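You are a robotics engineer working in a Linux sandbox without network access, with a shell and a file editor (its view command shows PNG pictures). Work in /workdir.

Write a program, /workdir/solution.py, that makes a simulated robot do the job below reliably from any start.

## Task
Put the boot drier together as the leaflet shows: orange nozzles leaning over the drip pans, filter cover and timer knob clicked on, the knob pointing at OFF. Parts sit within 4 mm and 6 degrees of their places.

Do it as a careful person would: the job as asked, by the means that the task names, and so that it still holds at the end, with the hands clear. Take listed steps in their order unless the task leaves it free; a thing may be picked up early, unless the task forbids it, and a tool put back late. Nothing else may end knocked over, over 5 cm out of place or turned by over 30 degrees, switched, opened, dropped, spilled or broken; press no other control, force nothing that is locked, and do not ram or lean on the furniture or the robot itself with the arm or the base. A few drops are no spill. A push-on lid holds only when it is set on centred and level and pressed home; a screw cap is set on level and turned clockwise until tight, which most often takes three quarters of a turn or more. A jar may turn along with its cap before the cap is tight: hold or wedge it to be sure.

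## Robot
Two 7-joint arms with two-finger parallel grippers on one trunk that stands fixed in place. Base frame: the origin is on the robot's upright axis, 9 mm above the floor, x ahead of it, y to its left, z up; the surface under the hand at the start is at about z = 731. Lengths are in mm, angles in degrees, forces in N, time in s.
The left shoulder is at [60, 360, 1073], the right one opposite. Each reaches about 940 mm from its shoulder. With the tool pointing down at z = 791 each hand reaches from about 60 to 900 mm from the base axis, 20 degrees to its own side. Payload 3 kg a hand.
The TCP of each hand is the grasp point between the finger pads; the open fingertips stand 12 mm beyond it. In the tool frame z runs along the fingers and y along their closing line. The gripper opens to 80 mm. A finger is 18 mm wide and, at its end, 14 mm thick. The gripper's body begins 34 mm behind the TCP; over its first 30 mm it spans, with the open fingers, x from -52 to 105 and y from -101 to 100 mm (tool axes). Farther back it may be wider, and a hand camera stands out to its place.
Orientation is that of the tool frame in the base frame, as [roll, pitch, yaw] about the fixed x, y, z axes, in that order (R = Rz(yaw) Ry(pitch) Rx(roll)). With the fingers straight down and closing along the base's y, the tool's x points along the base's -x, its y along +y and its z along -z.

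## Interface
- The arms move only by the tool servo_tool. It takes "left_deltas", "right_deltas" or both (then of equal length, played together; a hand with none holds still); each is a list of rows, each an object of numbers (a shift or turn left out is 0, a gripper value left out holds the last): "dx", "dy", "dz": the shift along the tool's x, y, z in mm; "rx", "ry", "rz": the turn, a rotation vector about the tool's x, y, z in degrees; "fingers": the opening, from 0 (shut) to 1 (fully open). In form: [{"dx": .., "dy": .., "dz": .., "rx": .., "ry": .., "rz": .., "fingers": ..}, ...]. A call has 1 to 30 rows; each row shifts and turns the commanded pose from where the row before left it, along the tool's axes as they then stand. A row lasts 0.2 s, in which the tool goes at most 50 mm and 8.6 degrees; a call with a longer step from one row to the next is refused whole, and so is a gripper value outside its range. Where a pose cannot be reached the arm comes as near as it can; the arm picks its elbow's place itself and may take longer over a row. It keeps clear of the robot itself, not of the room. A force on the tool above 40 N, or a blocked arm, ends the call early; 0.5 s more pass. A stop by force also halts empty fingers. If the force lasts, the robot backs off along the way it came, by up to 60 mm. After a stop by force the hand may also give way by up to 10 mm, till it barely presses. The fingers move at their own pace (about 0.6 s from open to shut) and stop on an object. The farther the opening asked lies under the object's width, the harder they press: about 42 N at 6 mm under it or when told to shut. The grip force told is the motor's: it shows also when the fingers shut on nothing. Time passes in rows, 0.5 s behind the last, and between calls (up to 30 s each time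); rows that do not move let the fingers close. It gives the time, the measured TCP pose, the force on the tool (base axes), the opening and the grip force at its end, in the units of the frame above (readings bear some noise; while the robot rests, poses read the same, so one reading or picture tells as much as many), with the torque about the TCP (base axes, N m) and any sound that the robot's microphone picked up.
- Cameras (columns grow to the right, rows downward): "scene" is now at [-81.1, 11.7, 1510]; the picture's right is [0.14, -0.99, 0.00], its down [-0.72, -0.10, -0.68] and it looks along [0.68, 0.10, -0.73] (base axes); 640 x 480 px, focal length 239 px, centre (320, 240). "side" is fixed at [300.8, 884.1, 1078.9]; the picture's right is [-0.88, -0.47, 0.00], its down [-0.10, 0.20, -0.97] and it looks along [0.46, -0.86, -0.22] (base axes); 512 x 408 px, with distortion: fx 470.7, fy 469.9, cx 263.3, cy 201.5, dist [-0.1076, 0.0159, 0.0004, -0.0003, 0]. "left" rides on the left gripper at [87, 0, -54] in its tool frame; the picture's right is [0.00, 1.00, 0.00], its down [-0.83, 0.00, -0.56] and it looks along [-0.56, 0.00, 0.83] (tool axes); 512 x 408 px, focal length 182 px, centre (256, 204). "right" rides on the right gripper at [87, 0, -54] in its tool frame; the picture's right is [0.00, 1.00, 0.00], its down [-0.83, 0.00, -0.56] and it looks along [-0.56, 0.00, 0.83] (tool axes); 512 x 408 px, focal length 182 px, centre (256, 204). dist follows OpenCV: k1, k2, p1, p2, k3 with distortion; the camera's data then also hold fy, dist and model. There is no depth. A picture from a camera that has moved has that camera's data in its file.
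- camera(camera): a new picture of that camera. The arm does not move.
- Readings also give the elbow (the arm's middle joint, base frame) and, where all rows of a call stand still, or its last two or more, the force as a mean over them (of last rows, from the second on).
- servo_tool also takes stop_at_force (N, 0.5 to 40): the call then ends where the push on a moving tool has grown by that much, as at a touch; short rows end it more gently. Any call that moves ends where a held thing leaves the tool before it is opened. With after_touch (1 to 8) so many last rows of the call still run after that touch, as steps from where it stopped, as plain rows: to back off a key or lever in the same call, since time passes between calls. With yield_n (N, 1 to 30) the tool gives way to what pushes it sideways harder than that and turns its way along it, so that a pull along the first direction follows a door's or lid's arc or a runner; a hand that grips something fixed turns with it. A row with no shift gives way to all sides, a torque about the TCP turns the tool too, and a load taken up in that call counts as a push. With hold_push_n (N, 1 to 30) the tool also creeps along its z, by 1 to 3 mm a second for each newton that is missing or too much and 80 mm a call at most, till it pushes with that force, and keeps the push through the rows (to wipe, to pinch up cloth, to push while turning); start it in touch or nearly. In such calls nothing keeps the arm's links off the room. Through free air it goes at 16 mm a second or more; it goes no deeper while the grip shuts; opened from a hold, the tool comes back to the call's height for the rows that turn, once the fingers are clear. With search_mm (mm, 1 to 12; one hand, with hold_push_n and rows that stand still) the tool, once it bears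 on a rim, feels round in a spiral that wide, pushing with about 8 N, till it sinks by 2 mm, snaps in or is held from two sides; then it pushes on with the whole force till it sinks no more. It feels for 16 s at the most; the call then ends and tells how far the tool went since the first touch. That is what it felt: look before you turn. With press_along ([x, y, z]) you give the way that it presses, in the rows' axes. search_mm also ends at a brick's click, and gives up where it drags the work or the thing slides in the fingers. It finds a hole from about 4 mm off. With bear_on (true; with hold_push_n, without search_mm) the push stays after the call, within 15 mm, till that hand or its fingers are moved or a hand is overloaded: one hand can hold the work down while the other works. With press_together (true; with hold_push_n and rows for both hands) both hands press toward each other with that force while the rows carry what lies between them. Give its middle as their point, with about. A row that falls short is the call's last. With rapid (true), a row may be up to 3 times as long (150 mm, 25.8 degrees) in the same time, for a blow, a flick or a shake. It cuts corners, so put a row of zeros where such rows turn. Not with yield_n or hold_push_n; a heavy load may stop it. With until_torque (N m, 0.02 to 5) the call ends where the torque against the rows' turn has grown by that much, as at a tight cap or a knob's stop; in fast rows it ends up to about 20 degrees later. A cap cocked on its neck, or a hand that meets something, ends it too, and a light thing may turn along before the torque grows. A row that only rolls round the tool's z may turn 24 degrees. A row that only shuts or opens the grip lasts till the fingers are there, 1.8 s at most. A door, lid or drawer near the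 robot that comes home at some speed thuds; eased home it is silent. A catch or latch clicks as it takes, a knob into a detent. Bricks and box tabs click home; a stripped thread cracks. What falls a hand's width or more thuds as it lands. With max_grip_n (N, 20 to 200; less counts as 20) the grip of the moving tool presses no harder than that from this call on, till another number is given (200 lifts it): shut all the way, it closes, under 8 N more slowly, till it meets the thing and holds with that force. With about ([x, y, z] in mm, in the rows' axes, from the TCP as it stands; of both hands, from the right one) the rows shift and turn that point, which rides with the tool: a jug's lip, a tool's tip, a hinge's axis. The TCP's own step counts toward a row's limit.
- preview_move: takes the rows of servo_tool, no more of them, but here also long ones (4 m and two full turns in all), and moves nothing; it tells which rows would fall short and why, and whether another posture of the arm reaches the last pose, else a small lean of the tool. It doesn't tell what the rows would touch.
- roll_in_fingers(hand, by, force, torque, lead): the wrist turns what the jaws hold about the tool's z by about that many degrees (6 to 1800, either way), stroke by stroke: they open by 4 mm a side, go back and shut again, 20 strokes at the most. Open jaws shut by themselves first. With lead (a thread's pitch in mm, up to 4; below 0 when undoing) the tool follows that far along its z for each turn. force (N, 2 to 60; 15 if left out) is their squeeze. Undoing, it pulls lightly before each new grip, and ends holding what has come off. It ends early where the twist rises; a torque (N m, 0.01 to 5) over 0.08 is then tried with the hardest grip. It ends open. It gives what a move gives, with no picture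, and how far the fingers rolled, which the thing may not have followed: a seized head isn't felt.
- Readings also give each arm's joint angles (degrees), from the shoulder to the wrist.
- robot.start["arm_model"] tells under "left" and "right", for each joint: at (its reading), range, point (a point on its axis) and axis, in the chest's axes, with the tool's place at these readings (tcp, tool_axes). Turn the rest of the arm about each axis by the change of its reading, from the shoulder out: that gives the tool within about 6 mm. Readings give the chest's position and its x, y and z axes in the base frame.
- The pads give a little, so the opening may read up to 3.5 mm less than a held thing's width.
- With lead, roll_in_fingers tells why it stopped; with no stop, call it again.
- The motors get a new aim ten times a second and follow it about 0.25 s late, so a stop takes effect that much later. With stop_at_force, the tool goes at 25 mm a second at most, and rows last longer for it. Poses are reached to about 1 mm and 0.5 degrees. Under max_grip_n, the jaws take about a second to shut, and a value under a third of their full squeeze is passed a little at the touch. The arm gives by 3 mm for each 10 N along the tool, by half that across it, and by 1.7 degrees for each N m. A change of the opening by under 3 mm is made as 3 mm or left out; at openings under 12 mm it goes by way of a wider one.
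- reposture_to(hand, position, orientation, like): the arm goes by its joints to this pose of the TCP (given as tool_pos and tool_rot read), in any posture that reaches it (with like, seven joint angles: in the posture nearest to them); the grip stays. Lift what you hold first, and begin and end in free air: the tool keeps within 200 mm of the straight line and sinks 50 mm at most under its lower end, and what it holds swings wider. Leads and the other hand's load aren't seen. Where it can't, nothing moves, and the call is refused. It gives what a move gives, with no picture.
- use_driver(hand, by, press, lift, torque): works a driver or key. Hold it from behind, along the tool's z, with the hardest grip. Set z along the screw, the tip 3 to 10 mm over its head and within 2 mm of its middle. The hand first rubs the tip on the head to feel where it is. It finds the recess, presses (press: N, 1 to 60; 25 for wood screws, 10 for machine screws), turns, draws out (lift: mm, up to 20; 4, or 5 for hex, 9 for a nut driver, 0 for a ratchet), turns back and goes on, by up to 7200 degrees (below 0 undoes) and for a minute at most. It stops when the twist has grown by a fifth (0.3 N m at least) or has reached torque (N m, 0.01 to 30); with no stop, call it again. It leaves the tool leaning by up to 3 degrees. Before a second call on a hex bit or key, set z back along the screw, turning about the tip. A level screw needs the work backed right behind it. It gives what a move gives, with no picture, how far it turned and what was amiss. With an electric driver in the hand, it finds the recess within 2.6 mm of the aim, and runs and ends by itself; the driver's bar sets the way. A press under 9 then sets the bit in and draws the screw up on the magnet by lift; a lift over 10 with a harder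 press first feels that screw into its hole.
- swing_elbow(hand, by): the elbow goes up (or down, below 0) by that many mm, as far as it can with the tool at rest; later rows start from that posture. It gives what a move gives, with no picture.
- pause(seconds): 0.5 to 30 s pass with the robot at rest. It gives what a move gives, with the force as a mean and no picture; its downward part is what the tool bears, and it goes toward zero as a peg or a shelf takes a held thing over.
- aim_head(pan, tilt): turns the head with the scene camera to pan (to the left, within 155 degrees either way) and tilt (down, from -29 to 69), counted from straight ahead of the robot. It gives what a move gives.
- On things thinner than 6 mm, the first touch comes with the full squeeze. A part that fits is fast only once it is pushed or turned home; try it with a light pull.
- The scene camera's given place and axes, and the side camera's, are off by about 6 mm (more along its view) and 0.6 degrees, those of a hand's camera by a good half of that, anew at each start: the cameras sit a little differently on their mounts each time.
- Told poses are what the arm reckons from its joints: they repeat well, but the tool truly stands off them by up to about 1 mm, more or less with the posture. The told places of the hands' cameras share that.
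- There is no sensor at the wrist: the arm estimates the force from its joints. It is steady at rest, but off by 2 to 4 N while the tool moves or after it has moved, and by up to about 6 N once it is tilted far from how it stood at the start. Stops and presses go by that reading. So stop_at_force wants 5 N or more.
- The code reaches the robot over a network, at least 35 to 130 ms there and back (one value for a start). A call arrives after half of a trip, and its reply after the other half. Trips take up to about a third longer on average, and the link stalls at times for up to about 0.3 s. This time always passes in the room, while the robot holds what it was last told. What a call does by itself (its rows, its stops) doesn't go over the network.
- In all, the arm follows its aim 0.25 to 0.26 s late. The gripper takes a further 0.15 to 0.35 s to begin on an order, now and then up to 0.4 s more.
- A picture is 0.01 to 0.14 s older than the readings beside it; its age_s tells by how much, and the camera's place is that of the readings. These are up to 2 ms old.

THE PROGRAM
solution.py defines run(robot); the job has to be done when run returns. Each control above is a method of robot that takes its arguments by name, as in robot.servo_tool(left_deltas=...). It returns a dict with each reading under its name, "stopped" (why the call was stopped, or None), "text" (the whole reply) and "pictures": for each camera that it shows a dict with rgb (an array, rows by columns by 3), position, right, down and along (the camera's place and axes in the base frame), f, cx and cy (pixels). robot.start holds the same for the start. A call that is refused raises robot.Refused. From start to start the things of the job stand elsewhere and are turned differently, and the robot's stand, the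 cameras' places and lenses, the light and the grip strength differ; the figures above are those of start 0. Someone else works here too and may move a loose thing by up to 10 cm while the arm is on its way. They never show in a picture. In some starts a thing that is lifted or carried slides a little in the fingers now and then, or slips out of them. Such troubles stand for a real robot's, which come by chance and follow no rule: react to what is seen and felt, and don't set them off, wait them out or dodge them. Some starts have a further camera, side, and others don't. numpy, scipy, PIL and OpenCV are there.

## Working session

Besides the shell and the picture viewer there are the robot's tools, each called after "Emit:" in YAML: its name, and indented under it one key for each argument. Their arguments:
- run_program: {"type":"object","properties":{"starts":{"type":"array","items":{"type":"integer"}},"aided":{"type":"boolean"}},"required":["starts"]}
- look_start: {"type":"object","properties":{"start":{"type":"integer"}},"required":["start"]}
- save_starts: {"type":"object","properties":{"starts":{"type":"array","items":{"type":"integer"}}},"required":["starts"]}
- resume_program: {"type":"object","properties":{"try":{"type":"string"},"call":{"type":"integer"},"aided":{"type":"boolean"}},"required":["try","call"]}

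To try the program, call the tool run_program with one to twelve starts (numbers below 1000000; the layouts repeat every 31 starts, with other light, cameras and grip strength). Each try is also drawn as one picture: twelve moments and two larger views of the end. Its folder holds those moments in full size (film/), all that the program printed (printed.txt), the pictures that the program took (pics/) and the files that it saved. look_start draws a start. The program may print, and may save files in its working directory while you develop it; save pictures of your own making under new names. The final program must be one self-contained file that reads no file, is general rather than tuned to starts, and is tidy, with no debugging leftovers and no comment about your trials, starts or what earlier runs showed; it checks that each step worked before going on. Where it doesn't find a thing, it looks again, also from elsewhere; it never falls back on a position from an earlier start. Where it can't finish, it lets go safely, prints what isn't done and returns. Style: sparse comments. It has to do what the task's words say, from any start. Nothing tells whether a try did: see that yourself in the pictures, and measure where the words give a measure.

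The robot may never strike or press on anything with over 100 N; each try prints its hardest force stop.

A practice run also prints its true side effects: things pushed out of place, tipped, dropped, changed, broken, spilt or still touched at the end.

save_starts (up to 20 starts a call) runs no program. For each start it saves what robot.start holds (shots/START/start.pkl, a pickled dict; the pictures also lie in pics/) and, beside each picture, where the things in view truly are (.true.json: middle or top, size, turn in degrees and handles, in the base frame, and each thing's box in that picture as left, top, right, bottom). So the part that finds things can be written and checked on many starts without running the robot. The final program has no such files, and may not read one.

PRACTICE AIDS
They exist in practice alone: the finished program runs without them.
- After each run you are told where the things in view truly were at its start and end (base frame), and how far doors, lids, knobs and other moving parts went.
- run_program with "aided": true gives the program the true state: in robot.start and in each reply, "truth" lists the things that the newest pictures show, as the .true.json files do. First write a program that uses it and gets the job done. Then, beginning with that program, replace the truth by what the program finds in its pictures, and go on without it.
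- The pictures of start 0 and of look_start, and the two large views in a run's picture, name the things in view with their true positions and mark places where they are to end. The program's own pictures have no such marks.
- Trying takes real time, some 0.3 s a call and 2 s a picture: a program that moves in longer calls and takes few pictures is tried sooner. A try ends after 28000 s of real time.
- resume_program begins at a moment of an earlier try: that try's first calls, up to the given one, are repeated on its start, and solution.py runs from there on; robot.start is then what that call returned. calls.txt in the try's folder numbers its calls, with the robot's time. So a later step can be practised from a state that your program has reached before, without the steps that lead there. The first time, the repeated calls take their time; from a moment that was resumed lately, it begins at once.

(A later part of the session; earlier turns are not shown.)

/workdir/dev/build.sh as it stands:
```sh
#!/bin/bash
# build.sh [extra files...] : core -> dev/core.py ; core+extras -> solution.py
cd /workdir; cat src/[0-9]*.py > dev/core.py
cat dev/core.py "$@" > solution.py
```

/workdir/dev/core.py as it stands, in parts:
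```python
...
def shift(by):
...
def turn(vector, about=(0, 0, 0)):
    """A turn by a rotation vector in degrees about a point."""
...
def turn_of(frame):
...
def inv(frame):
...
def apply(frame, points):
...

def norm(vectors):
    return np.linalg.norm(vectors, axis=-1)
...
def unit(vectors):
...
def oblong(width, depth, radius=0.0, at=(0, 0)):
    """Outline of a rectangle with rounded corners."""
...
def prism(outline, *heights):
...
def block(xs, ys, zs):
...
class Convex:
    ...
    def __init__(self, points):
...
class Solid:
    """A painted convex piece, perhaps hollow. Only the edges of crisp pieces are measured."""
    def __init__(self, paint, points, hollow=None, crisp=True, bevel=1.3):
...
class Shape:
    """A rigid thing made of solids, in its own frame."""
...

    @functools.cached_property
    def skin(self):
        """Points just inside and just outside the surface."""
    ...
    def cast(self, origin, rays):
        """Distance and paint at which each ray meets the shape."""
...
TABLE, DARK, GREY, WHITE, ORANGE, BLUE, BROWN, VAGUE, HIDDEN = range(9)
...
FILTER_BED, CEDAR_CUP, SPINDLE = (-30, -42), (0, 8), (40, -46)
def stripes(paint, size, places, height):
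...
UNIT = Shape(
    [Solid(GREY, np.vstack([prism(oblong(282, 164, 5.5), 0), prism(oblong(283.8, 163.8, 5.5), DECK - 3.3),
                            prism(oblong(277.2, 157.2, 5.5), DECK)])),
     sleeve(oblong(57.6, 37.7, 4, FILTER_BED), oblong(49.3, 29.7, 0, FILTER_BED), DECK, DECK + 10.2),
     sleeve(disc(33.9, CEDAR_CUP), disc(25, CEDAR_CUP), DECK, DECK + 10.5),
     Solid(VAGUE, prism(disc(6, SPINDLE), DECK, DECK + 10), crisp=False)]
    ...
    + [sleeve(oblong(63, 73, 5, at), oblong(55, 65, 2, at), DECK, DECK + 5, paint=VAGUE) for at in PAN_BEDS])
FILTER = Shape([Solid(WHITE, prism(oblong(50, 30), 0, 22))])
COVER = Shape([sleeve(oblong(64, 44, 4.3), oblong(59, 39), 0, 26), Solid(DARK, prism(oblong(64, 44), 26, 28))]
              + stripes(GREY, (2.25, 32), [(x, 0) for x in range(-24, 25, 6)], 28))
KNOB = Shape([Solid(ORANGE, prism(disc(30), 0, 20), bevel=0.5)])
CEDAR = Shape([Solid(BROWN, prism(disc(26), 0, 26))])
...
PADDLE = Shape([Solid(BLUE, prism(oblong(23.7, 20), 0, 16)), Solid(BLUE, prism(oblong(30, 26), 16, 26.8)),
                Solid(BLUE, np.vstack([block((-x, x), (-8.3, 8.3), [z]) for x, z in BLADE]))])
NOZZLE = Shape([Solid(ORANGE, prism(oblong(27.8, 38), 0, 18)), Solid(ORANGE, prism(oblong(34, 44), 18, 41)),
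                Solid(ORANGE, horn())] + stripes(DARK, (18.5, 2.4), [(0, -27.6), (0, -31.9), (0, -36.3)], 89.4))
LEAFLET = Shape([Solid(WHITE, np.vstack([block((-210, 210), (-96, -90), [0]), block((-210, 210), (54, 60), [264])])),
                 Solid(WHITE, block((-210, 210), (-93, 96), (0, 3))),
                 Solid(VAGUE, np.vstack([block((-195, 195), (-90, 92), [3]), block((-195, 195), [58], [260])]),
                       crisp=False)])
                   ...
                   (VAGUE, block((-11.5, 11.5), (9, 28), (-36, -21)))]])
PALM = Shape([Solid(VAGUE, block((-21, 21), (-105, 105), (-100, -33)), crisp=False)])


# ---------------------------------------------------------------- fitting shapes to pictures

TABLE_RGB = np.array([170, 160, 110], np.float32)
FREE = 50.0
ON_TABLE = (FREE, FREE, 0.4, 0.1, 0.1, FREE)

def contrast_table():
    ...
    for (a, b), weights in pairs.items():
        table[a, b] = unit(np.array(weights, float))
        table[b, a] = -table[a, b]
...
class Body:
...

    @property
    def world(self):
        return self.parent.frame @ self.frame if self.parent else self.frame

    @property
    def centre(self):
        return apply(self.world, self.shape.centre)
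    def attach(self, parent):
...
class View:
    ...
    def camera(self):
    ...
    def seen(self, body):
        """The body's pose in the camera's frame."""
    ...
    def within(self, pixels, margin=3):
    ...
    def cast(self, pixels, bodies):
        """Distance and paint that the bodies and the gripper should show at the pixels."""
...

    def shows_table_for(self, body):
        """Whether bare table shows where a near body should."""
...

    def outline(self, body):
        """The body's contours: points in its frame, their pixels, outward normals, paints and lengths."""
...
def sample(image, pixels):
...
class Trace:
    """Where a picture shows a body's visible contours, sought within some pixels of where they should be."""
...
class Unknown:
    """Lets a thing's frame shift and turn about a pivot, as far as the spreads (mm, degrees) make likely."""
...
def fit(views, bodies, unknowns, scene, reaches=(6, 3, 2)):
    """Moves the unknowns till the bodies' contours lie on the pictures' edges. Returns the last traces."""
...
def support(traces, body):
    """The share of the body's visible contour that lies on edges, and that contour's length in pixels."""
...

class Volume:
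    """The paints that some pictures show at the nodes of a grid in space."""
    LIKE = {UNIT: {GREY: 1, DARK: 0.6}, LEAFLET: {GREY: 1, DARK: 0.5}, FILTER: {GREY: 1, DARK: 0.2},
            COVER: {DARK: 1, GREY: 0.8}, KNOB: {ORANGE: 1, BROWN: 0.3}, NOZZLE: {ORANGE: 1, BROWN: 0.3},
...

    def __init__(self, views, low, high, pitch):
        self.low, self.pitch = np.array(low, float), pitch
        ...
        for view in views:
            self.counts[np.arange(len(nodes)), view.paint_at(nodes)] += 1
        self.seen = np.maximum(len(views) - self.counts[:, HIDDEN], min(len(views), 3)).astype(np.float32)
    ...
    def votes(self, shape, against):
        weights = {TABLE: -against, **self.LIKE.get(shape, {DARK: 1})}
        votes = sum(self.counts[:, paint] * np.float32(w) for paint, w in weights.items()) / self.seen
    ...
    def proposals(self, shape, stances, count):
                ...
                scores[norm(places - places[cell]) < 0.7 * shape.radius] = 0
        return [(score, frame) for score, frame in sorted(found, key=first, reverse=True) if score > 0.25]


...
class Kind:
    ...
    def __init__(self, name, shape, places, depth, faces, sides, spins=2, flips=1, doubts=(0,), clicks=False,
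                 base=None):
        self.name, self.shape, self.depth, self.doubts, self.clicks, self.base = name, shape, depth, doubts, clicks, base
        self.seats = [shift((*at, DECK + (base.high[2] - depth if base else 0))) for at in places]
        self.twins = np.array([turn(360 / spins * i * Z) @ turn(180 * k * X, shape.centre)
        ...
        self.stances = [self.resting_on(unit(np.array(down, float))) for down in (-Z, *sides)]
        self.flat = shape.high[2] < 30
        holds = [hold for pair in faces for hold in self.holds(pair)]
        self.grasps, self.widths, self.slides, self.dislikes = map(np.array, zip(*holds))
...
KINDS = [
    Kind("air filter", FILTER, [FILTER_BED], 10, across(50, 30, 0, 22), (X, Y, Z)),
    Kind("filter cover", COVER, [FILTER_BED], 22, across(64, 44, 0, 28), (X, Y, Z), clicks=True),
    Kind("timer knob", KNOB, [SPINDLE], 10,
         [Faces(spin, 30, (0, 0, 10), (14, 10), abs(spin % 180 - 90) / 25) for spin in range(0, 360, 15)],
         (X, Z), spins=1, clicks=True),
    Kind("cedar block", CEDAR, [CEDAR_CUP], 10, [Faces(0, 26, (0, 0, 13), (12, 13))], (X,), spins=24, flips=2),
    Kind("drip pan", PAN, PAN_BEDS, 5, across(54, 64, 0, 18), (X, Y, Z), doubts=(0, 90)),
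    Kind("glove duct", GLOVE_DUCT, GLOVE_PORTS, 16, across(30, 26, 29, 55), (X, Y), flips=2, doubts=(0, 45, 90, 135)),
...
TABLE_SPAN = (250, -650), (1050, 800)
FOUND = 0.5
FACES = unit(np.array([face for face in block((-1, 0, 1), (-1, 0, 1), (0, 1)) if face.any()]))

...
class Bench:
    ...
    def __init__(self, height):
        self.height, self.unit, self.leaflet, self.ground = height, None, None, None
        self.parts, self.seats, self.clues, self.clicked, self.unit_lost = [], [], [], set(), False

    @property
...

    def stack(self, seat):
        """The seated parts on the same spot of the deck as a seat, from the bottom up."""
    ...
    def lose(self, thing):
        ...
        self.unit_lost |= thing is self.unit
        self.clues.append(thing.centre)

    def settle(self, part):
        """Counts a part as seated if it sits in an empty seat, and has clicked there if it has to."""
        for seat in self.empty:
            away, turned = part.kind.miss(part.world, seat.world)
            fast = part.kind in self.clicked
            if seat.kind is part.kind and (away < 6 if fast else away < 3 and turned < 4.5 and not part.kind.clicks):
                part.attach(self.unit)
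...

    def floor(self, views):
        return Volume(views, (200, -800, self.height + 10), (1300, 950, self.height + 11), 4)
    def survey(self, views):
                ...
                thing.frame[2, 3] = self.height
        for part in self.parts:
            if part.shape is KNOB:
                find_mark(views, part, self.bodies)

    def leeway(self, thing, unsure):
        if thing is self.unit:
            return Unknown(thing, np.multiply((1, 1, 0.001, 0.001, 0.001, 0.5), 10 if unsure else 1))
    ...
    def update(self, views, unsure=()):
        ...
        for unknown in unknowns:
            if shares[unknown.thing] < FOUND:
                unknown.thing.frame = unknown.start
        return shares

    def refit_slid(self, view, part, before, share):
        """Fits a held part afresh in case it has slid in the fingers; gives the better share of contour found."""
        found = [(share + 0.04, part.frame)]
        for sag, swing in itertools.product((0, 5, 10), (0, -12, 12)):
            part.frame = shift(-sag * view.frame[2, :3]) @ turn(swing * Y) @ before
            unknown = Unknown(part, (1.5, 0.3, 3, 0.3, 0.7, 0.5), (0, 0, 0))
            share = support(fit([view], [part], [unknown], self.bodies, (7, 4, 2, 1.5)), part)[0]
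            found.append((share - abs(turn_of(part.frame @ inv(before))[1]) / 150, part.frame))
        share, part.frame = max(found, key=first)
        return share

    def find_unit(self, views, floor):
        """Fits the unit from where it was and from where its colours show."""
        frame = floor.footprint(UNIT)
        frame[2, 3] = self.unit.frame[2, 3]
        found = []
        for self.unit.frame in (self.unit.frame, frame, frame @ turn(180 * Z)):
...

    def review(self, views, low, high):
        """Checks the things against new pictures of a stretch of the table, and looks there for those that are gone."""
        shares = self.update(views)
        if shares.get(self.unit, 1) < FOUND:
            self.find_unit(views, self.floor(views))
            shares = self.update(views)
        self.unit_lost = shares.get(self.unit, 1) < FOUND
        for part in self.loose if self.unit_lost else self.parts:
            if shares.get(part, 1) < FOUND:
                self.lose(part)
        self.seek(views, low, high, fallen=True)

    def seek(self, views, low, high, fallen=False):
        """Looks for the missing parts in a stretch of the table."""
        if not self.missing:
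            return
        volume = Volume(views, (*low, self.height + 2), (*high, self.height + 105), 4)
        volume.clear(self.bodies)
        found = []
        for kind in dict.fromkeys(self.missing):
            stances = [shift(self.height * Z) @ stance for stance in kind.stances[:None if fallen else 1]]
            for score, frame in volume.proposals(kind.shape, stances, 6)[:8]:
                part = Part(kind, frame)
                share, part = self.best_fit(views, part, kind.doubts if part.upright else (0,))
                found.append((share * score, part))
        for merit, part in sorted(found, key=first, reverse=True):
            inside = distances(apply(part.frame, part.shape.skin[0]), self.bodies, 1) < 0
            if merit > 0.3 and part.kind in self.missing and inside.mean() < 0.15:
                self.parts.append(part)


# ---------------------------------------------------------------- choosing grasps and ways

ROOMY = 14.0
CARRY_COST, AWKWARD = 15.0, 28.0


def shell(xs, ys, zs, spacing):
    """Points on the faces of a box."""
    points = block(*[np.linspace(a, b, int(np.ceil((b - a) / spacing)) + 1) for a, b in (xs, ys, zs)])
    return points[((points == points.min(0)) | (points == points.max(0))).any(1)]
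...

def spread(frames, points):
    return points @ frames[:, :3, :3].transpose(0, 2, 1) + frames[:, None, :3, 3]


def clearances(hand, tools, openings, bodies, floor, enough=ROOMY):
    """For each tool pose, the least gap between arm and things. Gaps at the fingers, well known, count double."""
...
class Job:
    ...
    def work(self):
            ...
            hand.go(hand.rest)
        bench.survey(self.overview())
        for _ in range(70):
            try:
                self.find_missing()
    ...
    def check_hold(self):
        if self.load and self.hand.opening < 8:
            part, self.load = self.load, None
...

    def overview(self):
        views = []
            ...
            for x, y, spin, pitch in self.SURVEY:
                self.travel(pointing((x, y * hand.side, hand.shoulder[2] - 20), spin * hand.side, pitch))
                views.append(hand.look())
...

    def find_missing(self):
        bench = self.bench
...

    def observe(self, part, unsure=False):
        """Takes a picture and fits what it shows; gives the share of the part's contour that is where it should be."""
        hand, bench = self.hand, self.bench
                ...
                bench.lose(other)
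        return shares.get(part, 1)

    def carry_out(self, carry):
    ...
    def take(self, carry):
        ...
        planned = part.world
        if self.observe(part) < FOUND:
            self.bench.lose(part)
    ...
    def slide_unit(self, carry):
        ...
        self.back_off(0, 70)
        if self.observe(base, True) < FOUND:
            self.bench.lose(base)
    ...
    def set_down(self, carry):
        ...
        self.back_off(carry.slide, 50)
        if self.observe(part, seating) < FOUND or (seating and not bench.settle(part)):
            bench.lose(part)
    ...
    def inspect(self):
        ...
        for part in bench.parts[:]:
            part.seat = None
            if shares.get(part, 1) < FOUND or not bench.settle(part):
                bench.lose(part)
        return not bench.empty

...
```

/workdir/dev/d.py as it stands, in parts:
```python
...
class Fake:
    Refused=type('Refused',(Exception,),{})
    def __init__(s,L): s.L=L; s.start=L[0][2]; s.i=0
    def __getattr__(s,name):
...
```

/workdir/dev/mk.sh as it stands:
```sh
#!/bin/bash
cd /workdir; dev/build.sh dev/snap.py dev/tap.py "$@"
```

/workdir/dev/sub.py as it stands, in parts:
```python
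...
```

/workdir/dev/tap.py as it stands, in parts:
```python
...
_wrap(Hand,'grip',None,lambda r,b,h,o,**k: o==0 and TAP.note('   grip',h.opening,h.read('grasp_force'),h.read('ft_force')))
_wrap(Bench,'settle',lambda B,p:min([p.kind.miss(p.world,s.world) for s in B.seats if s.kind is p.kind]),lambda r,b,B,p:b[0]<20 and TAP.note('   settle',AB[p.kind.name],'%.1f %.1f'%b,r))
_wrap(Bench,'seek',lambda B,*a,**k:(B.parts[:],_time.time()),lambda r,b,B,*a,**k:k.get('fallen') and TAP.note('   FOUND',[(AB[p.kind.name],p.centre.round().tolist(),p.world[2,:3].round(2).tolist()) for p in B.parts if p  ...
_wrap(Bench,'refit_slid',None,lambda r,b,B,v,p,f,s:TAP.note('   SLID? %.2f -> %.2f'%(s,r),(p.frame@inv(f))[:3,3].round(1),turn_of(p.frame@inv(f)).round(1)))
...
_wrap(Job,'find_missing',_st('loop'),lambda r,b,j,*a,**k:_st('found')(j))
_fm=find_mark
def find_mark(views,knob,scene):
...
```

View /workdir/pics/k.png

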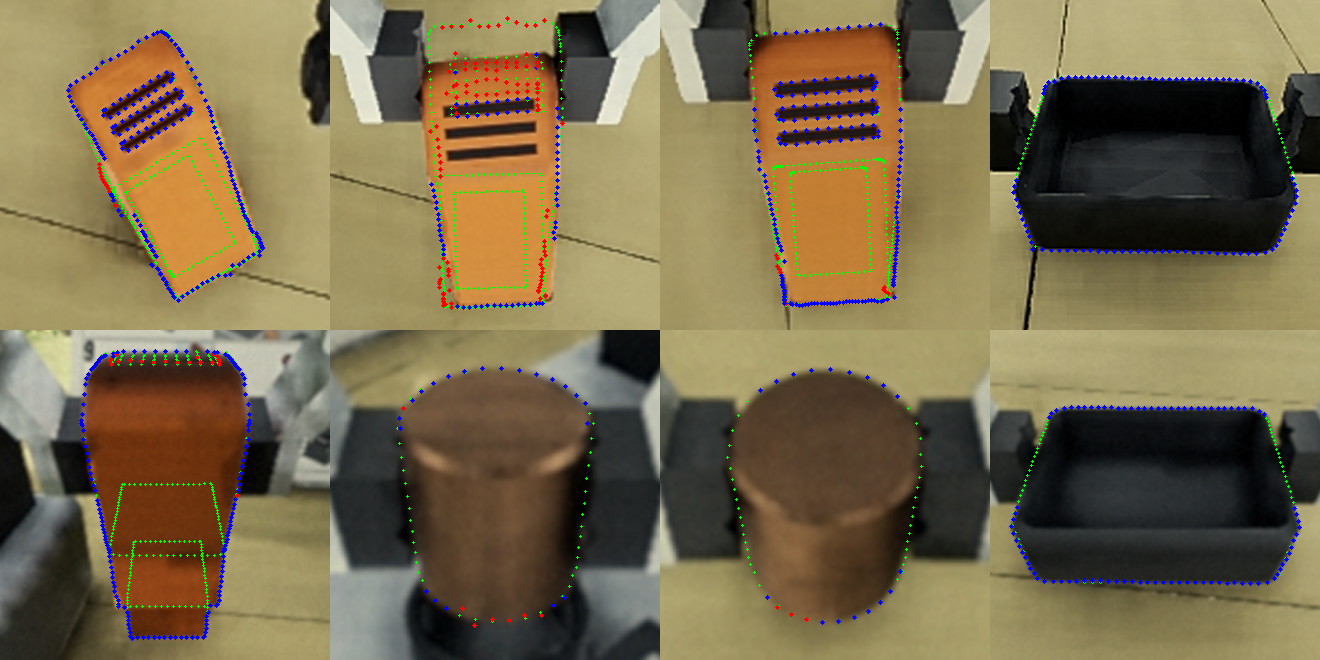

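```bash
cd /workdir && export OMP_NUM_THREADS=1; PYTHONPATH=dev python - <<'E'
from sub import *
sub('20','''FILTER = Shape([Solid(WHITE, prism(oblong(50, 30), 0, 22))])''','''FILTER = Shape([Solid(WHITE, prism(oblong(50, 30), 0, 22))] + stripes(VAGUE, (5, 28), [(-22.5, 0), (22.5, 0)], 22))''')
sub('20','''PALM = Shape([Solid(VAGUE, block((-21, 21), (-105, 105), (-100, -33)), crisp=False)])
''','''PALM = Shape([Solid(VAGUE, block((-21, 21), (-105, 105), (-100, -33)), crisp=False)])
LOOKS = collections.defaultdict(lambda: {DARK: 1}, {
    UNIT: {GREY: 1, DARK: 0.6}, LEAFLET: {GREY: 1, DARK: 0.5}, FILTER: {GREY: 1, DARK: 0.2},
    COVER: {DARK: 1, GREY: 0.8}, KNOB: {ORANGE: 1, BROWN: 0.3}, NOZZLE: {ORANGE: 1, BROWN: 0.3},
    PADDLE: {BLUE: 1}, CEDAR: {BROWN: 1, ORANGE: 0.1}})
''')
between('35','    LIKE = {','    def __init__','\n')
sub('35','self.LIKE.get(shape, {DARK: 1})','LOOKS[shape]')
sub('30','table[a, b] = unit(np.array(weights, float))','table[a, b] = unit(np.array(weights, float)) * (1.8 if a == BROWN else 1.3 if a == WHITE else 1)')
sub('30','''    def outline(self, body):''','''    def shows_colour_of(self, body, scene):
        """For some pixels where the body should be in plain sight, whether they have its colour."""
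        pixels = self.pixels(apply(self.seen(body), body.shape.skin[0]))
        pixels = pixels[self.within(pixels)]
        column, row = pixels[self.cast(pixels, [body])[0] <= self.cast(pixels, scene)[0]].round().astype(int).T
        paints = self.paints[row, column]
        return np.isin(paints[paints != HIDDEN], list(LOOKS[body.shape]))

    def outline(self, body):''')
sub('45','''                 base=None):''','''                 base=None, bed=0):''')
sub('45','''(base.high[2] - depth if base else 0)''','''(base.high[2] - depth if base else bed)''')
sub('45','''[FILTER_BED], 10, across(50, 30, 0, 22), (X, Y, Z)),''','''[FILTER_BED], 8, across(50, 30, 0, 22), (X, Y, Z), bed=2),''')
E
dev/mk.sh; cat > dev/t23.py <<'E'
from d import *
out=[]
for a in sys.argv[1:]:
    R=Run(a); rng=np.random.default_rng(0)
    for c in [k[0] for k in R.S if k[1]=='post']:
        v=R.post(c); B=R.B
        def meas(p,tag):
            if norm(p.centre-v.camera[:3,3])>330+p.shape.radius: return
            sc=list({*B.bodies,p}); f=p.frame
            if Trace(v,p,sc,1).length.sum()<40: return
            tr=fit([v],[p],[B.leeway(p,tag=='empty')],sc,(5,3,2,1.5)); s,l=support(tr,p); ag=v.shows_colour_of(p,sc); p.frame=f
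            out.append((tag,p.kind.name,s,ag.mean() if len(ag) else .7,l,a,c))
        for p in B.parts[:]:
            meas(p,'seat' if p.seat else 'held' if p.parent else 'loose')
            if not p.parent and rng.random()<.5:
                f=p.frame; p.frame=shift(unit(rng.normal(size=3)*(1,1,0))*rng.uniform(15,30))@f; meas(p,'moved'); p.frame=f
        for s in B.empty:
            if rng.random()<.4 or s.kind.flat: p=Part(s.kind,s.frame,B.unit); p.seat=s; meas(p,'empty')
pickle.dump(out,open('/tmp/t23_%s.pkl'%sys.argv[1],'wb'))
E
python dev/t23.py 013_10 013_7 & python dev/t23.py 013_0 013_11 013_12; wait; cat > dev/t24.py <<'E'
import pickle,glob,numpy as np
O=sum((pickle.load(open(f,'rb')) for f in glob.glob('/tmp/t23_*')),[])
for k in dict.fromkeys(o[1] for o in O):
    line=k[:11].ljust(12)
    for tag in ('loose','held','seat','moved','empty'):
        A=np.array([o[2:4] for o in O if o[:2]==(tag,k)]); q=(0,5,50) if tag in('loose','held','seat') else (50,95,100)
        line+=' |%s '%tag[0]+(' '.join('%2d'%min(99,100*x) for x in np.percentile(A[:,0],q))+' / '+' '.join('%2d'%min(99,100*x) for x in np.percentile(A[:,1],q)) if len(A) else '')
    print(line)
E
python dev/t24.py
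```

```text
glove duct   |l 71 78 94 / 93 95 99 |h 80 80 89 / 99 99 99 |s 41 81 93 / 83 90 96 |m 11 52 64 / 47 96 99 |e 39 89 94 / 41 99 99
drip pan     |l 60 72 92 / 70 95 99 |h 77 79 88 / 99 99 99 |s 63 76 97 / 31 81 99 |m 23 48 58 / 66 97 99 |e 30 89 98 / 10 47 99
glove paddl  |l 71 82 95 /  0 57 98 |h 72 73 86 / 92 92 98 |s 12 58 87 /  0 94 99 |m  4 34 43 / 46 96 99 |e 12 69 96 /  0 54 72
filter cove  |l 71 79 90 / 70 95 99 |h 79 81 86 / 99 99 99 |s 42 60 88 / 70 95 99 |m 33 45 48 / 74 90 99 |e 41 93 98 / 99 99 99
air filter   |l 42 45 80 / 99 99 99 |h 66 67 76 / 99 99 99 |s 84 84 84 / 99 99 99 |m 11 45 61 / 99 99 99 |e 90 95 97 / 99 99 99
timer knob   |l 64 71 81 / 94 94 97 |h 76 77 92 / 95 95 95 |s 24 49 76 / 66 87 96 |m  2  7  7 / 24 76 86 |e  6 75 78 /  0 71 94
boot duct    |l 61 84 96 / 88 93 99 |h 77 83 92 / 73 95 99 |s 64 65 90 / 94 95 98 |m 21 62 83 / 77 99 99 |e 33 85 97 / 39 88 99
boot nozzle  |l 20 63 86 / 66 90 99 |h 27 36 74 / 96 96 99 |s 94 94 96 / 99 99 99 |m  6 50 92 / 80 99 99 |e 10 44 86 /  0 52 98
cedar block  |l 58 63 84 / 94 98 99 |h 78 78 89 / 85 91 99 |s 53 59 82 / 59 80 94 |m  4 25 36 / 25 52 68 |e 16 92 94 /  0 98 99
```

```bash
cd /workdir && export OMP_NUM_THREADS=1; cp -r src old/src_ctx4a; PYTHONPATH=dev python - <<'E'
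from sub import *
# geometry
sub('60','''def spread(frames, points):
    return points @ frames[:, :3, :3].transpose(0, 2, 1) + frames[:, None, :3, 3]


''','')
sub('10','''def norm(vectors):''','''def spread(frames, points):
    return points @ frames[:, :3, :3].transpose(0, 2, 1) + frames[:, None, :3, 3]


def norm(vectors):''')
# view
between('30','''    @functools.cached_property
    def paints''','''    def shows_table_for''','''    def depths(self, bodies):
        """The distance to the bodies and the gripper at every fourth pixel."""
        coarse = np.mgrid[2:self.rgb.shape[0]:4, 2:self.rgb.shape[1]:4]
        return self.cast(coarse.reshape(2, -1).T[:, ::-1], bodies)[0].reshape(coarse.shape[1:])

    @functools.cached_property
    def paints(self):
        """Each pixel's paint, judged by its colour."""
        rgb = cv2.GaussianBlur(self.rgb, (3, 3), 0.6)
        red, green, blue = np.log(rgb + 8).transpose(2, 0, 1)
        warm, cool, light = red - green, blue - green, rgb.max(2)
        rules = {HIDDEN: ndimage.binary_dilation(self.depths([]) < np.inf, border_value=1).repeat(4, 0).repeat(4, 1),
                 ORANGE: (warm > 0.28) & (cool < -0.52), BROWN: (warm > 0.15) & (cool < -0.22),
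                 BLUE: (warm < -0.2) & (cool > 0.1), TABLE: (warm > -0.02) & (cool < -0.21) & (light > 55),
                 DARK: light < 80, GREY: abs(warm) < 0.11}
        return np.select(list(rules.values()), list(rules), VAGUE).astype(np.uint8)

    def paint_at(self, points, screens=()):
        points = apply(inv(self.camera), points)
        column, row = self.pixels(points).round().astype(int).clip(0, np.array(self.paints.shape[::-1]) - 1).T
        if screens:
            return np.where(norm(points) > self.depths(screens)[row // 4, column // 4], HIDDEN, self.paints[row, column])
        return self.paints[row, column]

''')
sub('35','def __init__(self, views, low, high, pitch):','def __init__(self, views, low, high, pitch, screens=()):')
sub('35','view.paint_at(nodes)]','view.paint_at(nodes, screens)]')
sub('35','weights = {TABLE: -against, **LOOKS[shape]}','weights = {TABLE: -against, GREY: -against / 2, **LOOKS[shape]}')
sub('35','''        return [(score, frame) for score, frame in sorted(found, key=first, reverse=True) if score > 0.25]
''','''        return [frame for score, frame in sorted(found, key=first, reverse=True) if score > 0.25]

    def judge(self, shape):
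        """A function that tells how well the colours fit the shape at each of many poses."""
        votes = np.pad(self.votes(shape, 0.7), 1, constant_values=-0.2)

        def mean_vote(frames, points):
            cells = ((spread(frames, points) - self.low) / self.pitch + 1.5).astype(int)
            return votes.ravel()[np.ravel_multi_index(cells.T, votes.shape, mode="clip")].mean(0)

        return lambda frames: mean_vote(frames, shape.skin[0]) - mean_vote(frames, shape.skin[1])

    def tumbled(self, shape, count):
        """The poses, turned in any way, at which the colours fit the shape best."""
        random, judge = np.random.default_rng(0), self.judge(shape)
        solid = ndimage.uniform_filter(self.votes(shape, 0.7), 5).ravel()
        if solid.max() < 0.3:
            return []
        middles = random.choice(self.nodes[solid > 0.8 * solid.max()], (40, 60))
        turns = Rotation.random(40 * 60, random).as_matrix().reshape(40, 60, 3, 3)
        for scale, kept in ((1, 24), (0.7, 16), (0.5, 12), (0.3, count), (0.2, count), (0, count)):
            frames = np.tile(np.eye(4), (len(turns), 60, 1, 1))
            frames[..., :3, :3], frames[..., :3, 3] = turns, middles - turns @ shape.centre
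            scores = judge(frames.reshape(-1, 4, 4)).reshape(-1, 60)
            rows = np.argsort(-scores.max(1))[:kept]
            best = rows, scores[rows].argmax(1)
            jolts = random.normal(0, scale, (2, 60, 3)) * np.linspace(0, 1, 60)[:, None] ** 0.5
            middles = middles[best][:, None] + 6 * jolts[0]
            turns = Rotation.from_rotvec(0.35 * jolts[1]).as_matrix() @ turns[best][:, None]
        return list(frames[best])
''')
sub('35','''class Volume:''','''def relief(view, part, height, scene):
    """How patterned a flat part's level face is in a picture, and the root of its area there."""
    face = block(*[np.linspace(-1, 1, 15)] * 2, [0])
    face = face[norm(face) < (1 if part.shape is KNOB else 2)] * (part.shape.high - 3) + height * Z
    points = apply(view.seen(part), face)
    pixels = view.pixels(points)
    facing = -unit(points.mean(0)) @ view.seen(part)[:3, 2] * (1 if height else -1)
    if facing < 0.35 or not view.within(pixels).all() or (view.cast(pixels, scene)[0] < norm(points) - 2).any():
        return 1, 0
    low, high = np.percentile(sample(view.rgb, pixels[None])[0, :, 2], (10, 98))
    return high - low + 1, np.sqrt(ConvexHull(pixels).volume)


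def set_right_way_up(views, part, scene):
    """Turns a part's frame over if the pictures show its patterned top where its plain underside should be."""
    evidence = 0
    for view, (height, sign) in itertools.product(views, ((part.shape.high[2], 1), (0, -1))):
        pattern, size = relief(view, part, height, scene)
        evidence += sign * size * np.clip(np.log(pattern / part.kind.pattern), -1, 1)
    if evidence < 0:
        part.frame = part.frame @ turn(180 * X, part.shape.centre)


class Volume:''')
sub('45','base=None, bed=0):','base=None, bed=0, pattern=0):')
sub('45','        self.flat = shape.high[2] < 30\n','        self.flat, self.pattern = shape.high[2] < 30, pattern\n')
sub('45','bed=2),','bed=2, pattern=25),')
sub('45','across(64, 44, 0, 28), (X, Y, Z), clicks=True),','across(64, 44, 0, 28), (X, Y, Z), clicks=True, pattern=30),')
sub('45','(X, Z), spins=1, clicks=True),','(X, Z), spins=1, clicks=True, pattern=25),')
sub('45','(X, Y, Z), doubts=(0, 90)),','(X, Y, Z), doubts=(0, 90), pattern=12),')
# bench
sub('50','FOUND = 0.5\n','')
sub('50','''        self.parts, self.seats, self.clues, self.clicked, self.unit_lost = [], [], [], set(), False
''','''        self.parts, self.seats, self.clicked = [], [], set()
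        self.losses, self.clues, self.unit_lost = [], [], False
''')
sub('50','''        self.clues.append(thing.centre)
''','''        self.clues.append(thing.centre)
        self.losses.append((thing.kind, thing.centre))

    def confirms(self, thing, share):
        """Whether this share of its contour shows a thing to be there; less will do after false alarms."""
        alarms = sum(kind is thing.kind and norm(centre - thing.centre) < 5 for kind, centre in self.losses)
        return share > (0.6 if thing in self.loose else 0.45) * 0.75 ** alarms
''')
sub('50','''            if shares[unknown.thing] < FOUND:
''','''            if shares[unknown.thing] < 0.45:
''')
between('50','''    def review(self''',None,'''    def review(self, views, low, high):
        """Checks the things against new pictures of a stretch of the table, and looks there for those that are gone."""
        shares = self.update(views)
        if not self.confirms(self.unit, shares.get(self.unit, 1)):
            self.find_unit(views, self.floor(views))
            shares = self.update(views)
        self.unit_lost = not self.confirms(self.unit, shares.get(self.unit, 1))
        for part in self.loose if self.unit_lost else self.parts:
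            if not self.confirms(part, shares.get(part, 1)) and not self.fast(part):
                self.lose(part)
        found = []
        while new := self.seek(views, low, high, fallen=True):
            found += new
        return found

    def guesses(self, views, volume, kind, fallen):
        """Fits of a kind of part to the likeliest places, each with the share of its contour that was found."""
        stances = [shift(self.height * Z) @ stance for stance in kind.stances[:None if fallen else 1]]
        for frame in volume.proposals(kind.shape, stances, 6)[:8]:
            part = Part(kind, frame)
            yield self.best_fit(views, part, *((kind.doubts, ON_TABLE) if part.upright else ((0,), LYING)))
        for frame in volume.tumbled(kind.shape, 8) if fallen else []:
            share, part = self.best_fit(views, Part(kind, frame), (0,), [FREE] * 6, (5, 3, 2))
            yield 0.85 * share, part
        for seat in self.empty if fallen else []:
            if seat.kind is kind:
                share, part = self.best_fit(views, Part(kind, seat.world), (0,), (0.5, 0.5, 0.5, 0.5, 0.5, 1))
                coloured = np.concatenate([view.shows_colour_of(part, self.bodies) for view in views])
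                if coloured.sum() > 0.7 * len(coloured):
                    yield share, part

    def seek(self, views, low, high, fallen=False):
        """Looks for the missing parts in a stretch of the table; gives those found."""
        if not self.missing:
            return []
        volume = Volume(views, (*low, self.height + 2), (*high, self.height + (190 if fallen else 105)), 4, self.bodies)
        volume.clear(self.bodies)
        guesses, known = [], len(self.parts)
        for kind in dict.fromkeys(self.missing):
            judge = volume.judge(kind.shape)
            for share, part in self.guesses(views, volume, kind, fallen):
                sits = self.seat_of(part) and self.confirms(part, share - 0.1)
                guesses.append((share * (1 if sits else judge(part.frame[None])[0]), part))
        for merit, part in sorted(guesses, key=first, reverse=True):
            inside = distances(apply(part.frame, part.shape.skin[0]), self.parts[known:], 1) < 0
            if merit > 0.3 and part.kind in self.missing and inside.mean() < 0.15:
                self.parts.append(part)
                if fallen and part.kind.pattern:
                    set_right_way_up(views, part, self.bodies)
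                if part.shape is KNOB:
                    find_mark(views, part, self.bodies)
                self.settle(part)
        return self.parts[known:]


''')
between('50','''    def settle(self, part):''','''    def floor(self''','''    def fast(self, part):
        return part.seat and self.topmost(part).kind in self.clicked

    def seat_of(self, part):
        """The empty seat in which a part sits, having clicked there if it has to."""
        for seat in self.empty:
            away, turned = part.kind.miss(part.world, seat.world)
            sits = away < 6 if part.kind in self.clicked else away < 3 and turned < 4.5 and not part.kind.clicks
            if seat.kind is part.kind and sits:
                return seat
        return None

    def settle(self, part):
        part.seat = self.seat_of(part)
        if part.seat:
            part.attach(self.unit)
            part.frame = max(part.frame @ part.kind.twins, key=np.trace)
        return part.seat

''')
sub('50','''        for part in self.parts:
            if part.shape is KNOB:
                find_mark(views, part, self.bodies)

    def leeway''','''
    def leeway''')
sub('30','''ON_TABLE = (FREE, FREE, 0.4, 0.1, 0.1, FREE)''','''ON_TABLE, LYING = (FREE, FREE, 0.4, 0.1, 0.1, FREE), (FREE, FREE, 0.4, 0.5, 0.5, FREE)''')
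# job
sub('70','''        if self.load and self.hand.opening < 8:''','''        if self.load and (self.hand.opening < 8 or "left the tool" in (self.hand.reply["stopped"] or "")):''')
between('70','''    def find_missing(self):''','''    def observe(self''','''    def follow_clues(self):
        bench = self.bench
        for _ in range(4):
            if (bench.missing or bench.unit_lost) and bench.clues:
                place = bench.clues[0][:2]
                bench.review(self.look_round(place), place - 230, place + 230)
                bench.clues = [clue for clue in bench.clues if norm(clue[:2] - place) > 60]
        bench.clues = []

    def find_missing(self):
        """Looks where the missing things were, then over the whole table, then closely where that shows them."""
        bench = self.bench
        if bench.clues or bench.lacking:
            self.follow_clues()
            for rough in (True, False):
                if bench.missing or bench.unit_lost:
                    found = bench.review(self.overview(0 if rough else 40), *TABLE_SPAN)
                    for part in found if rough else []:
                        bench.lose(part)
                    bench.clues.append(bench.unit.centre)
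                    self.follow_clues()
        if bench.lacking:
            raise Stuck(f"can't find the {bench.lacking.name}")

''')
sub('50','''    def stack(self, seat):''','''    @property
    def lacking(self):
        """The kind of thing for want of which the next step can't be done, if any."""
        return BASE if self.unit_lost else next((seat.kind for seat in self.empty[:1] if seat.kind in self.missing), None)

    def stack(self, seat):''')
sub('70','''    def overview(self):''','''    def overview(self, swivel=0):''')
sub('70','''hand.shoulder[2] - 20), spin * hand.side, pitch))''','''hand.shoulder[2] - 20), (spin + swivel) * hand.side, pitch))''')
sub('70','''        bench.survey(self.overview())
''','''        bench.survey(self.overview())
        bench.clues.append(bench.unit.centre)
''')
sub('70','''gives the share of the part's contour that is where it should be."""''','''True if the part is about where it should be."""''')
sub('70','''        return shares.get(part, 1)
''','''        return bench.confirms(part, shares.get(part, 1))
''')
sub('70','if self.observe(part) < FOUND:','if not self.observe(part):')
sub('70','if self.observe(base, True) < FOUND:','if not self.observe(base, True):')
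sub('70','if self.observe(part, seating) < FOUND or','if not self.observe(part, seating) or')
sub('70','''            part.seat = None
            if shares.get(part, 1) < FOUND or not bench.settle(part):
                bench.lose(part)
''','''            if not bench.fast(part):
                part.seat = None
                if not (bench.confirms(part, shares.get(part, 1)) and bench.settle(part)):
                    bench.lose(part)
''')
between('50','''    def refit_slid(''','''    def find_unit''','''    def refit_slid(self, view, part, before, share):
        """Fits a held part afresh in case it has slid in the fingers; gives the better share of contour found."""
        found = [(share + 0.04, part.frame)]
        starts = sorted(block(range(-14, 15, 7), range(-24, 25, 12), range(-6, 19, 6)), key=lambda s: norm(s * (1, 0.6, 0.8)))
        for count, start in enumerate(starts):
            if count > 8 and max(found, key=first)[0] > 0.75:
                break
            part.frame = shift(start * (1, 0, 1)) @ turn(start * Y) @ before
            unknown = Unknown(part, (1.5, 0.3, 3, 0.3, 0.7, 0.5), (0, 0, 0))
            share = support(fit([view], [part], [unknown], self.bodies, (7, 4, 2, 1.5)), part)[0]
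            slid = part.frame @ inv(before)
            found.append((share - norm(turn_of(slid)) / 200 - norm(slid[:3, 3]) / 300, part.frame))
        share, part.frame = max(found, key=first)
        return share

''')
sub('dev/tap.py',"'%.1f %.1f'%b,r))","'%.1f %.1f'%b,bool(r)))")
sub('dev/tap.py',"_fm=find_mark","""_sr=set_right_way_up
def set_right_way_up(views,p,sc):
    f=p.frame; _sr(views,p,sc); TAP.note('   WAYUP',AB[p.kind.name],p.frame is not f,p.world[2,2].round(2),[[np.round(r).astype(int).tolist() for r in (relief(v,p,h,sc) for v in views) if r[1]] for h in (p.shape.high[2],0)],[t['tilt'] for t in TAP.truth or [] if t['name']==p.kind.name and norm(t['centre']-p.centre)<20])
_fm=find_mark""")
sub('dev/tap.py',"p.world[2,:3].round(2).tolist()) for p","p.world[2,:3].round(2).tolist(),min([(round(norm(t['centre']-p.centre)),t['tilt']) for t in TAP.truth or [] if t['name']==p.kind.name],default=0)) for p")
E
dev/mk.sh; grep -n FOUND dev/core.py; cat > dev/t25.py <<'E'
# survey regression
from d import *
for d in sys.argv[1:]:
    L=pickle.load(open(d+'/log.pkl','rb'))[:60]; pickle.dump(L,open('/tmp/l%d/log.pkl'%0,'wb')) if 0 else 0
    for n,k,r in L:
        for p in r['pictures'].values(): p['rgb']=cv2.imdecode(p['rgb'],1)
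    import d as D; D.readlog=lambda _:L
    T,hands,views=load(d); B=Bench(740); t0=time.time(); B.survey(views[:8]); worst=[]
    for p in B.parts:
        c=[t for t in T if t.shape is p.shape]
        if c: worst.append((*min(p.kind.miss(p.world,t.world) for t in c),p.kind.name))
    print(d[5:],'missing',[k.name for k in B.missing],'%.1f %s'%max(worst)[::2],'%.1f %s'%max(w[1:] for w in worst),'%.0fs'%(time.time()-t0),flush=True)
E
python dev/t25.py runs/009_* & python dev/t25.py runs/013_* runs/012_*; wait
```

```text
009_start0 missing [] 1.6 drip pan 5.0 timer knob 7s
013_start0 missing [] 1.6 glove duct 2.8 timer knob 8s
009_start12 missing [] 1.4 air filter 10.6 timer knob 7s
013_start10 missing [] 2.3 timer knob 49.2 timer knob 8s
009_start17 missing [] 2.7 timer knob 16.2 timer knob 7s
013_start11 missing [] 2.0 boot nozzle 5.7 timer knob 8s
009_start18 missing [] 1.9 drip pan 1.9 glove duct 8s
013_start12 missing [] 1.6 air filter 7.7 timer knob 7s
009_start21 missing [] 2.4 boot nozzle 1.2 glove duct 8s
013_start28 missing [] 2.1 boot nozzle 3.2 glove duct 8s
009_start24 missing [] 3.4 cedar block 3.1 timer knob 9s
013_start7 missing [] 1.7 glove paddle 13.1 timer knob 7s
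009_start26 missing [] 2.0 air filter 8.1 timer knob 9s
012_start1 missing [] 1.6 boot nozzle 8.7 timer knob 8s
009_start28 missing [] 2.1 boot nozzle 6.3 timer knob 8s
012_start26 missing [] 2.0 glove duct 2.9 timer knob 8s
009_start29 missing [] 2.8 boot nozzle 88.8 glove duct 7s
009_start3 missing [] 1.9 boot nozzle 2.7 timer knob 7s
009_start7 missing [] 1.4 glove paddle 12.2 timer knob 7s
009_start8 missing [] 3.1 boot nozzle 15.2 timer knob 7s
```

```bash
cd /workdir && export OMP_NUM_THREADS=1; cat > dev/x_flip.py <<'E'
_survey=Bench.survey; _init=Job.__init__
def __init__(j,r):
    global JOB; JOB=j; _init(j,r)
Job.__init__=__init__
def survey(B,views):
    _survey(B,views); J=JOB
    for k in KINDS:
        if not k.pattern: continue
        p=min([p for p in B.parts if p.kind is k],key=lambda p:p.centre[0]); TAP.note('FLIP',k.name)
        try:
            for stance in (k.stances[-2],k.stances[-1]):
                P=J.planner; spots=P.spots(p,()); T=lambda sts:[P.stop(Part(k,shift(s)@turn(a*Z)@st),[p]) for s in spots for a in range(0,360,30) for st in sts]
                for _ in range(3):
                    goals=T([stance]); c=first_carry(P.stop(p,[p]),T(k.stances),goals); J.carry_out(c)
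                    if any(c.target is g.place for g in goals): break
                B.lose(p); old=B.parts[:]; J.find_missing(); p=[q for q in B.parts if q.kind is k and q not in old][0]
        except (Trouble,Stuck,IndexError) as t: TAP.note('T',repr(t)); J.let_go(); J.find_missing()
Bench.survey=survey
E
dev/mk.sh dev/x_flip.py
```

```text
(no output)
```

Emit:
run_program:
  starts: [2,4,9]
  aided: true

```text
start 2: the program ran to its end; ended at 1688 s after 864 calls; force stops 3, the hardest at 112 N; side effects: none; picture: runs/014_start2/film.png
truly, at the start (base frame, mm): drier unit middle [667.0, 175.0, 778.0], turned -86.0 degrees; boot duct middle [454.0, 285.0, 790.0], turned 131.0 degrees; boot nozzle middle [669.0, 503.0, 787.0], turned -4.0 degrees; glove duct middle [858.0, 126.0, 770.0], turned 73.0 degrees; glove paddle middle [718.0, 371.0, 788.0], turned 138.0 degrees; drip pan middle [536.0, 435.0, 751.0], turned -144.0 degrees; boot duct middle [763.0, -41.0, 790.0], turned -21.0 degrees; boot nozzle middle [797.0, -163.0, 787.0], turned -72.0 degrees; glove duct middle [431.0, -17.0, 770.0], turned 153.0 degrees; glove paddle middle [616.0, -231.0, 788.0], turned -58.0 degrees; drip pan middle [559.0, -36.0, 751.0], turned 165.0 degrees; air filter middle [483.0, 202.0, 753.0], turned -95.0 degrees; cedar block middle [696.0, -264.0, 755.0], turned 162.0 degrees; filter cover middle [443.0, 107.0, 757.0], turned 132.0 degrees; timer knob middle [710.0, -160.0, 752.0], turned 4.0 degrees; leaflet middle [1001.0, -167.0, 875.0], turned -89.0 degrees
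truly, at the end (base frame, mm): drier unit middle [667.0, 175.0, 778.0], turned -86.0 degrees; boot duct middle [723.0, 69.0, 843.0], turned 95.0 degrees; boot nozzle middle [692.0, 287.0, 917.0], turned -85.0 degrees; glove duct middle [724.0, 141.0, 823.0], turned -85.0 degrees; glove paddle middle [719.0, 216.0, 880.0], turned 94.0 degrees; drip pan middle [622.0, 277.0, 804.0], turned 94.0 degrees; boot duct middle [706.0, 288.0, 843.0], turned -86.0 degrees; boot nozzle middle [710.0, 68.0, 917.0], turned -86.0 degrees; glove duct middle [718.0, 217.0, 823.0], turned -86.0 degrees; glove paddle middle [724.0, 141.0, 880.0], turned -85.0 degrees; drip pan middle [637.0, 66.0, 804.0], turned 94.0 degrees; air filter middle [623.0, 201.0, 807.0], turned -86.0 degrees; cedar block middle [675.0, 175.0, 808.0], turned 67.0 degrees; filter cover middle [623.0, 201.0, 810.0], turned -86.0 degrees; timer knob middle [624.0, 131.0, 806.0], turned -85.0 degrees
178 the filter cover isn't where it was
200 the filter cover isn't where it was
221 the filter cover isn't where it was
274 the filter cover doesn't go in
295 the filter cover isn't where it was
311 the filter cover isn't where it was
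327 the filter cover isn't where it was

start 4: the program ran to its end; ended at 1722 s after 785 calls; force stops 0; side effects: none; picture: runs/014_start4/film.png
truly, at the start (base frame, mm): drier unit middle [718.0, 118.0, 782.0], turned -85.0 degrees; boot duct middle [860.0, 257.0, 794.0], turned 14.0 degrees; boot nozzle middle [696.0, 486.0, 792.0], turned -153.0 degrees; glove duct middle [815.0, 324.0, 774.0], turned -6.0 degrees; glove paddle middle [663.0, 333.0, 793.0], turned -144.0 degrees; drip pan middle [525.0, 312.0, 756.0], turned 125.0 degrees; boot duct middle [721.0, -79.0, 794.0], turned -57.0 degrees; boot nozzle middle [815.0, -160.0, 792.0], turned -31.0 degrees; glove duct middle [640.0, -106.0, 774.0], turned 77.0 degrees; glove paddle middle [783.0, -255.0, 793.0], turned -149.0 degrees; drip pan middle [525.0, -40.0, 756.0], turned -147.0 degrees; air filter middle [450.0, 171.0, 758.0], turned -134.0 degrees; cedar block middle [719.0, -255.0, 760.0], turned 138.0 degrees; filter cover middle [453.0, 63.0, 761.0], turned 63.0 degrees; timer knob middle [548.0, -205.0, 757.0], turned 56.0 degrees
truly, at the end (base frame, mm): drier unit middle [718.0, 119.0, 782.0], turned -85.0 degrees; boot duct middle [860.0, 257.0, 794.0], turned 14.0 degrees; boot nozzle middle [696.0, 486.0, 792.0], turned -153.0 degrees; glove duct middle [815.0, 324.0, 774.0], turned -6.0 degrees; glove paddle middle [663.0, 333.0, 793.0], turned -144.0 degrees; drip pan middle [461.0, 340.0, 756.0], turned -90.0 degrees; boot duct middle [721.0, -79.0, 794.0], turned -57.0 degrees; boot nozzle middle [815.0, -160.0, 792.0], turned -31.0 degrees; glove duct middle [640.0, -106.0, 774.0], turned 77.0 degrees; glove paddle middle [783.0,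 -255.0, 793.0], turned -149.0 degrees; drip pan middle [525.0, -40.0, 756.0], turned -147.0 degrees; air filter middle [674.0, 146.0, 811.0], turned -85.0 degrees; cedar block middle [719.0, -255.0, 760.0], turned 138.0 degrees; filter cover middle [502.0, 139.0, 761.0], turned -85.0 degrees; timer knob middle [548.0, -205.0, 757.0], turned 56.0 degrees
193 the filter cover isn't where it was
209 the filter cover isn't where it was
225 the filter cover isn't where it was
241 the filter cover isn't where it was
290 the filter cover doesn't go in
312 the filter cover isn't where it was
329 the filter cover isn't where it was
778 Gave up: dev limit. Not in place:

start 9: the program ran to its end; ended at 470 s after 243 calls; force stops 0; side effects: none; picture: runs/014_start9/film.png
truly, at the start (base frame, mm): drier unit middle [710.0, 6.0, 777.0], turned -84.0 degrees; boot duct middle [624.0, 201.0, 789.0], turned -28.0 degrees; boot nozzle middle [883.0, 247.0, 787.0], turned -9.0 degrees; glove duct middle [688.0, 309.0, 769.0], turned -132.0 degrees; glove paddle middle [444.0, 243.0, 788.0], turned 16.0 degrees; drip pan middle [412.0, 106.0, 751.0], turned 95.0 degrees; boot duct middle [830.0, -169.0, 789.0], turned -172.0 degrees; boot nozzle middle [823.0, -265.0, 787.0], turned 53.0 degrees; glove duct middle [596.0, -160.0, 769.0], turned -131.0 degrees; glove paddle middle [535.0, -99.0, 788.0], turned -33.0 degrees; drip pan middle [390.0, -105.0, 751.0], turned -61.0 degrees; air filter middle [472.0, -23.0, 753.0], turned -149.0 degrees; cedar block middle [491.0, 70.0, 755.0], turned 35.0 degrees; filter cover middle [556.0, 21.0, 756.0], turned -85.0 degrees; timer knob middle [706.0, -224.0, 752.0], turned 20.0 degrees
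truly, at the end (base frame, mm): 
187 the air filter left the fingers
241 Gave up: no way to bring a air filter to its place. Not in place:
```

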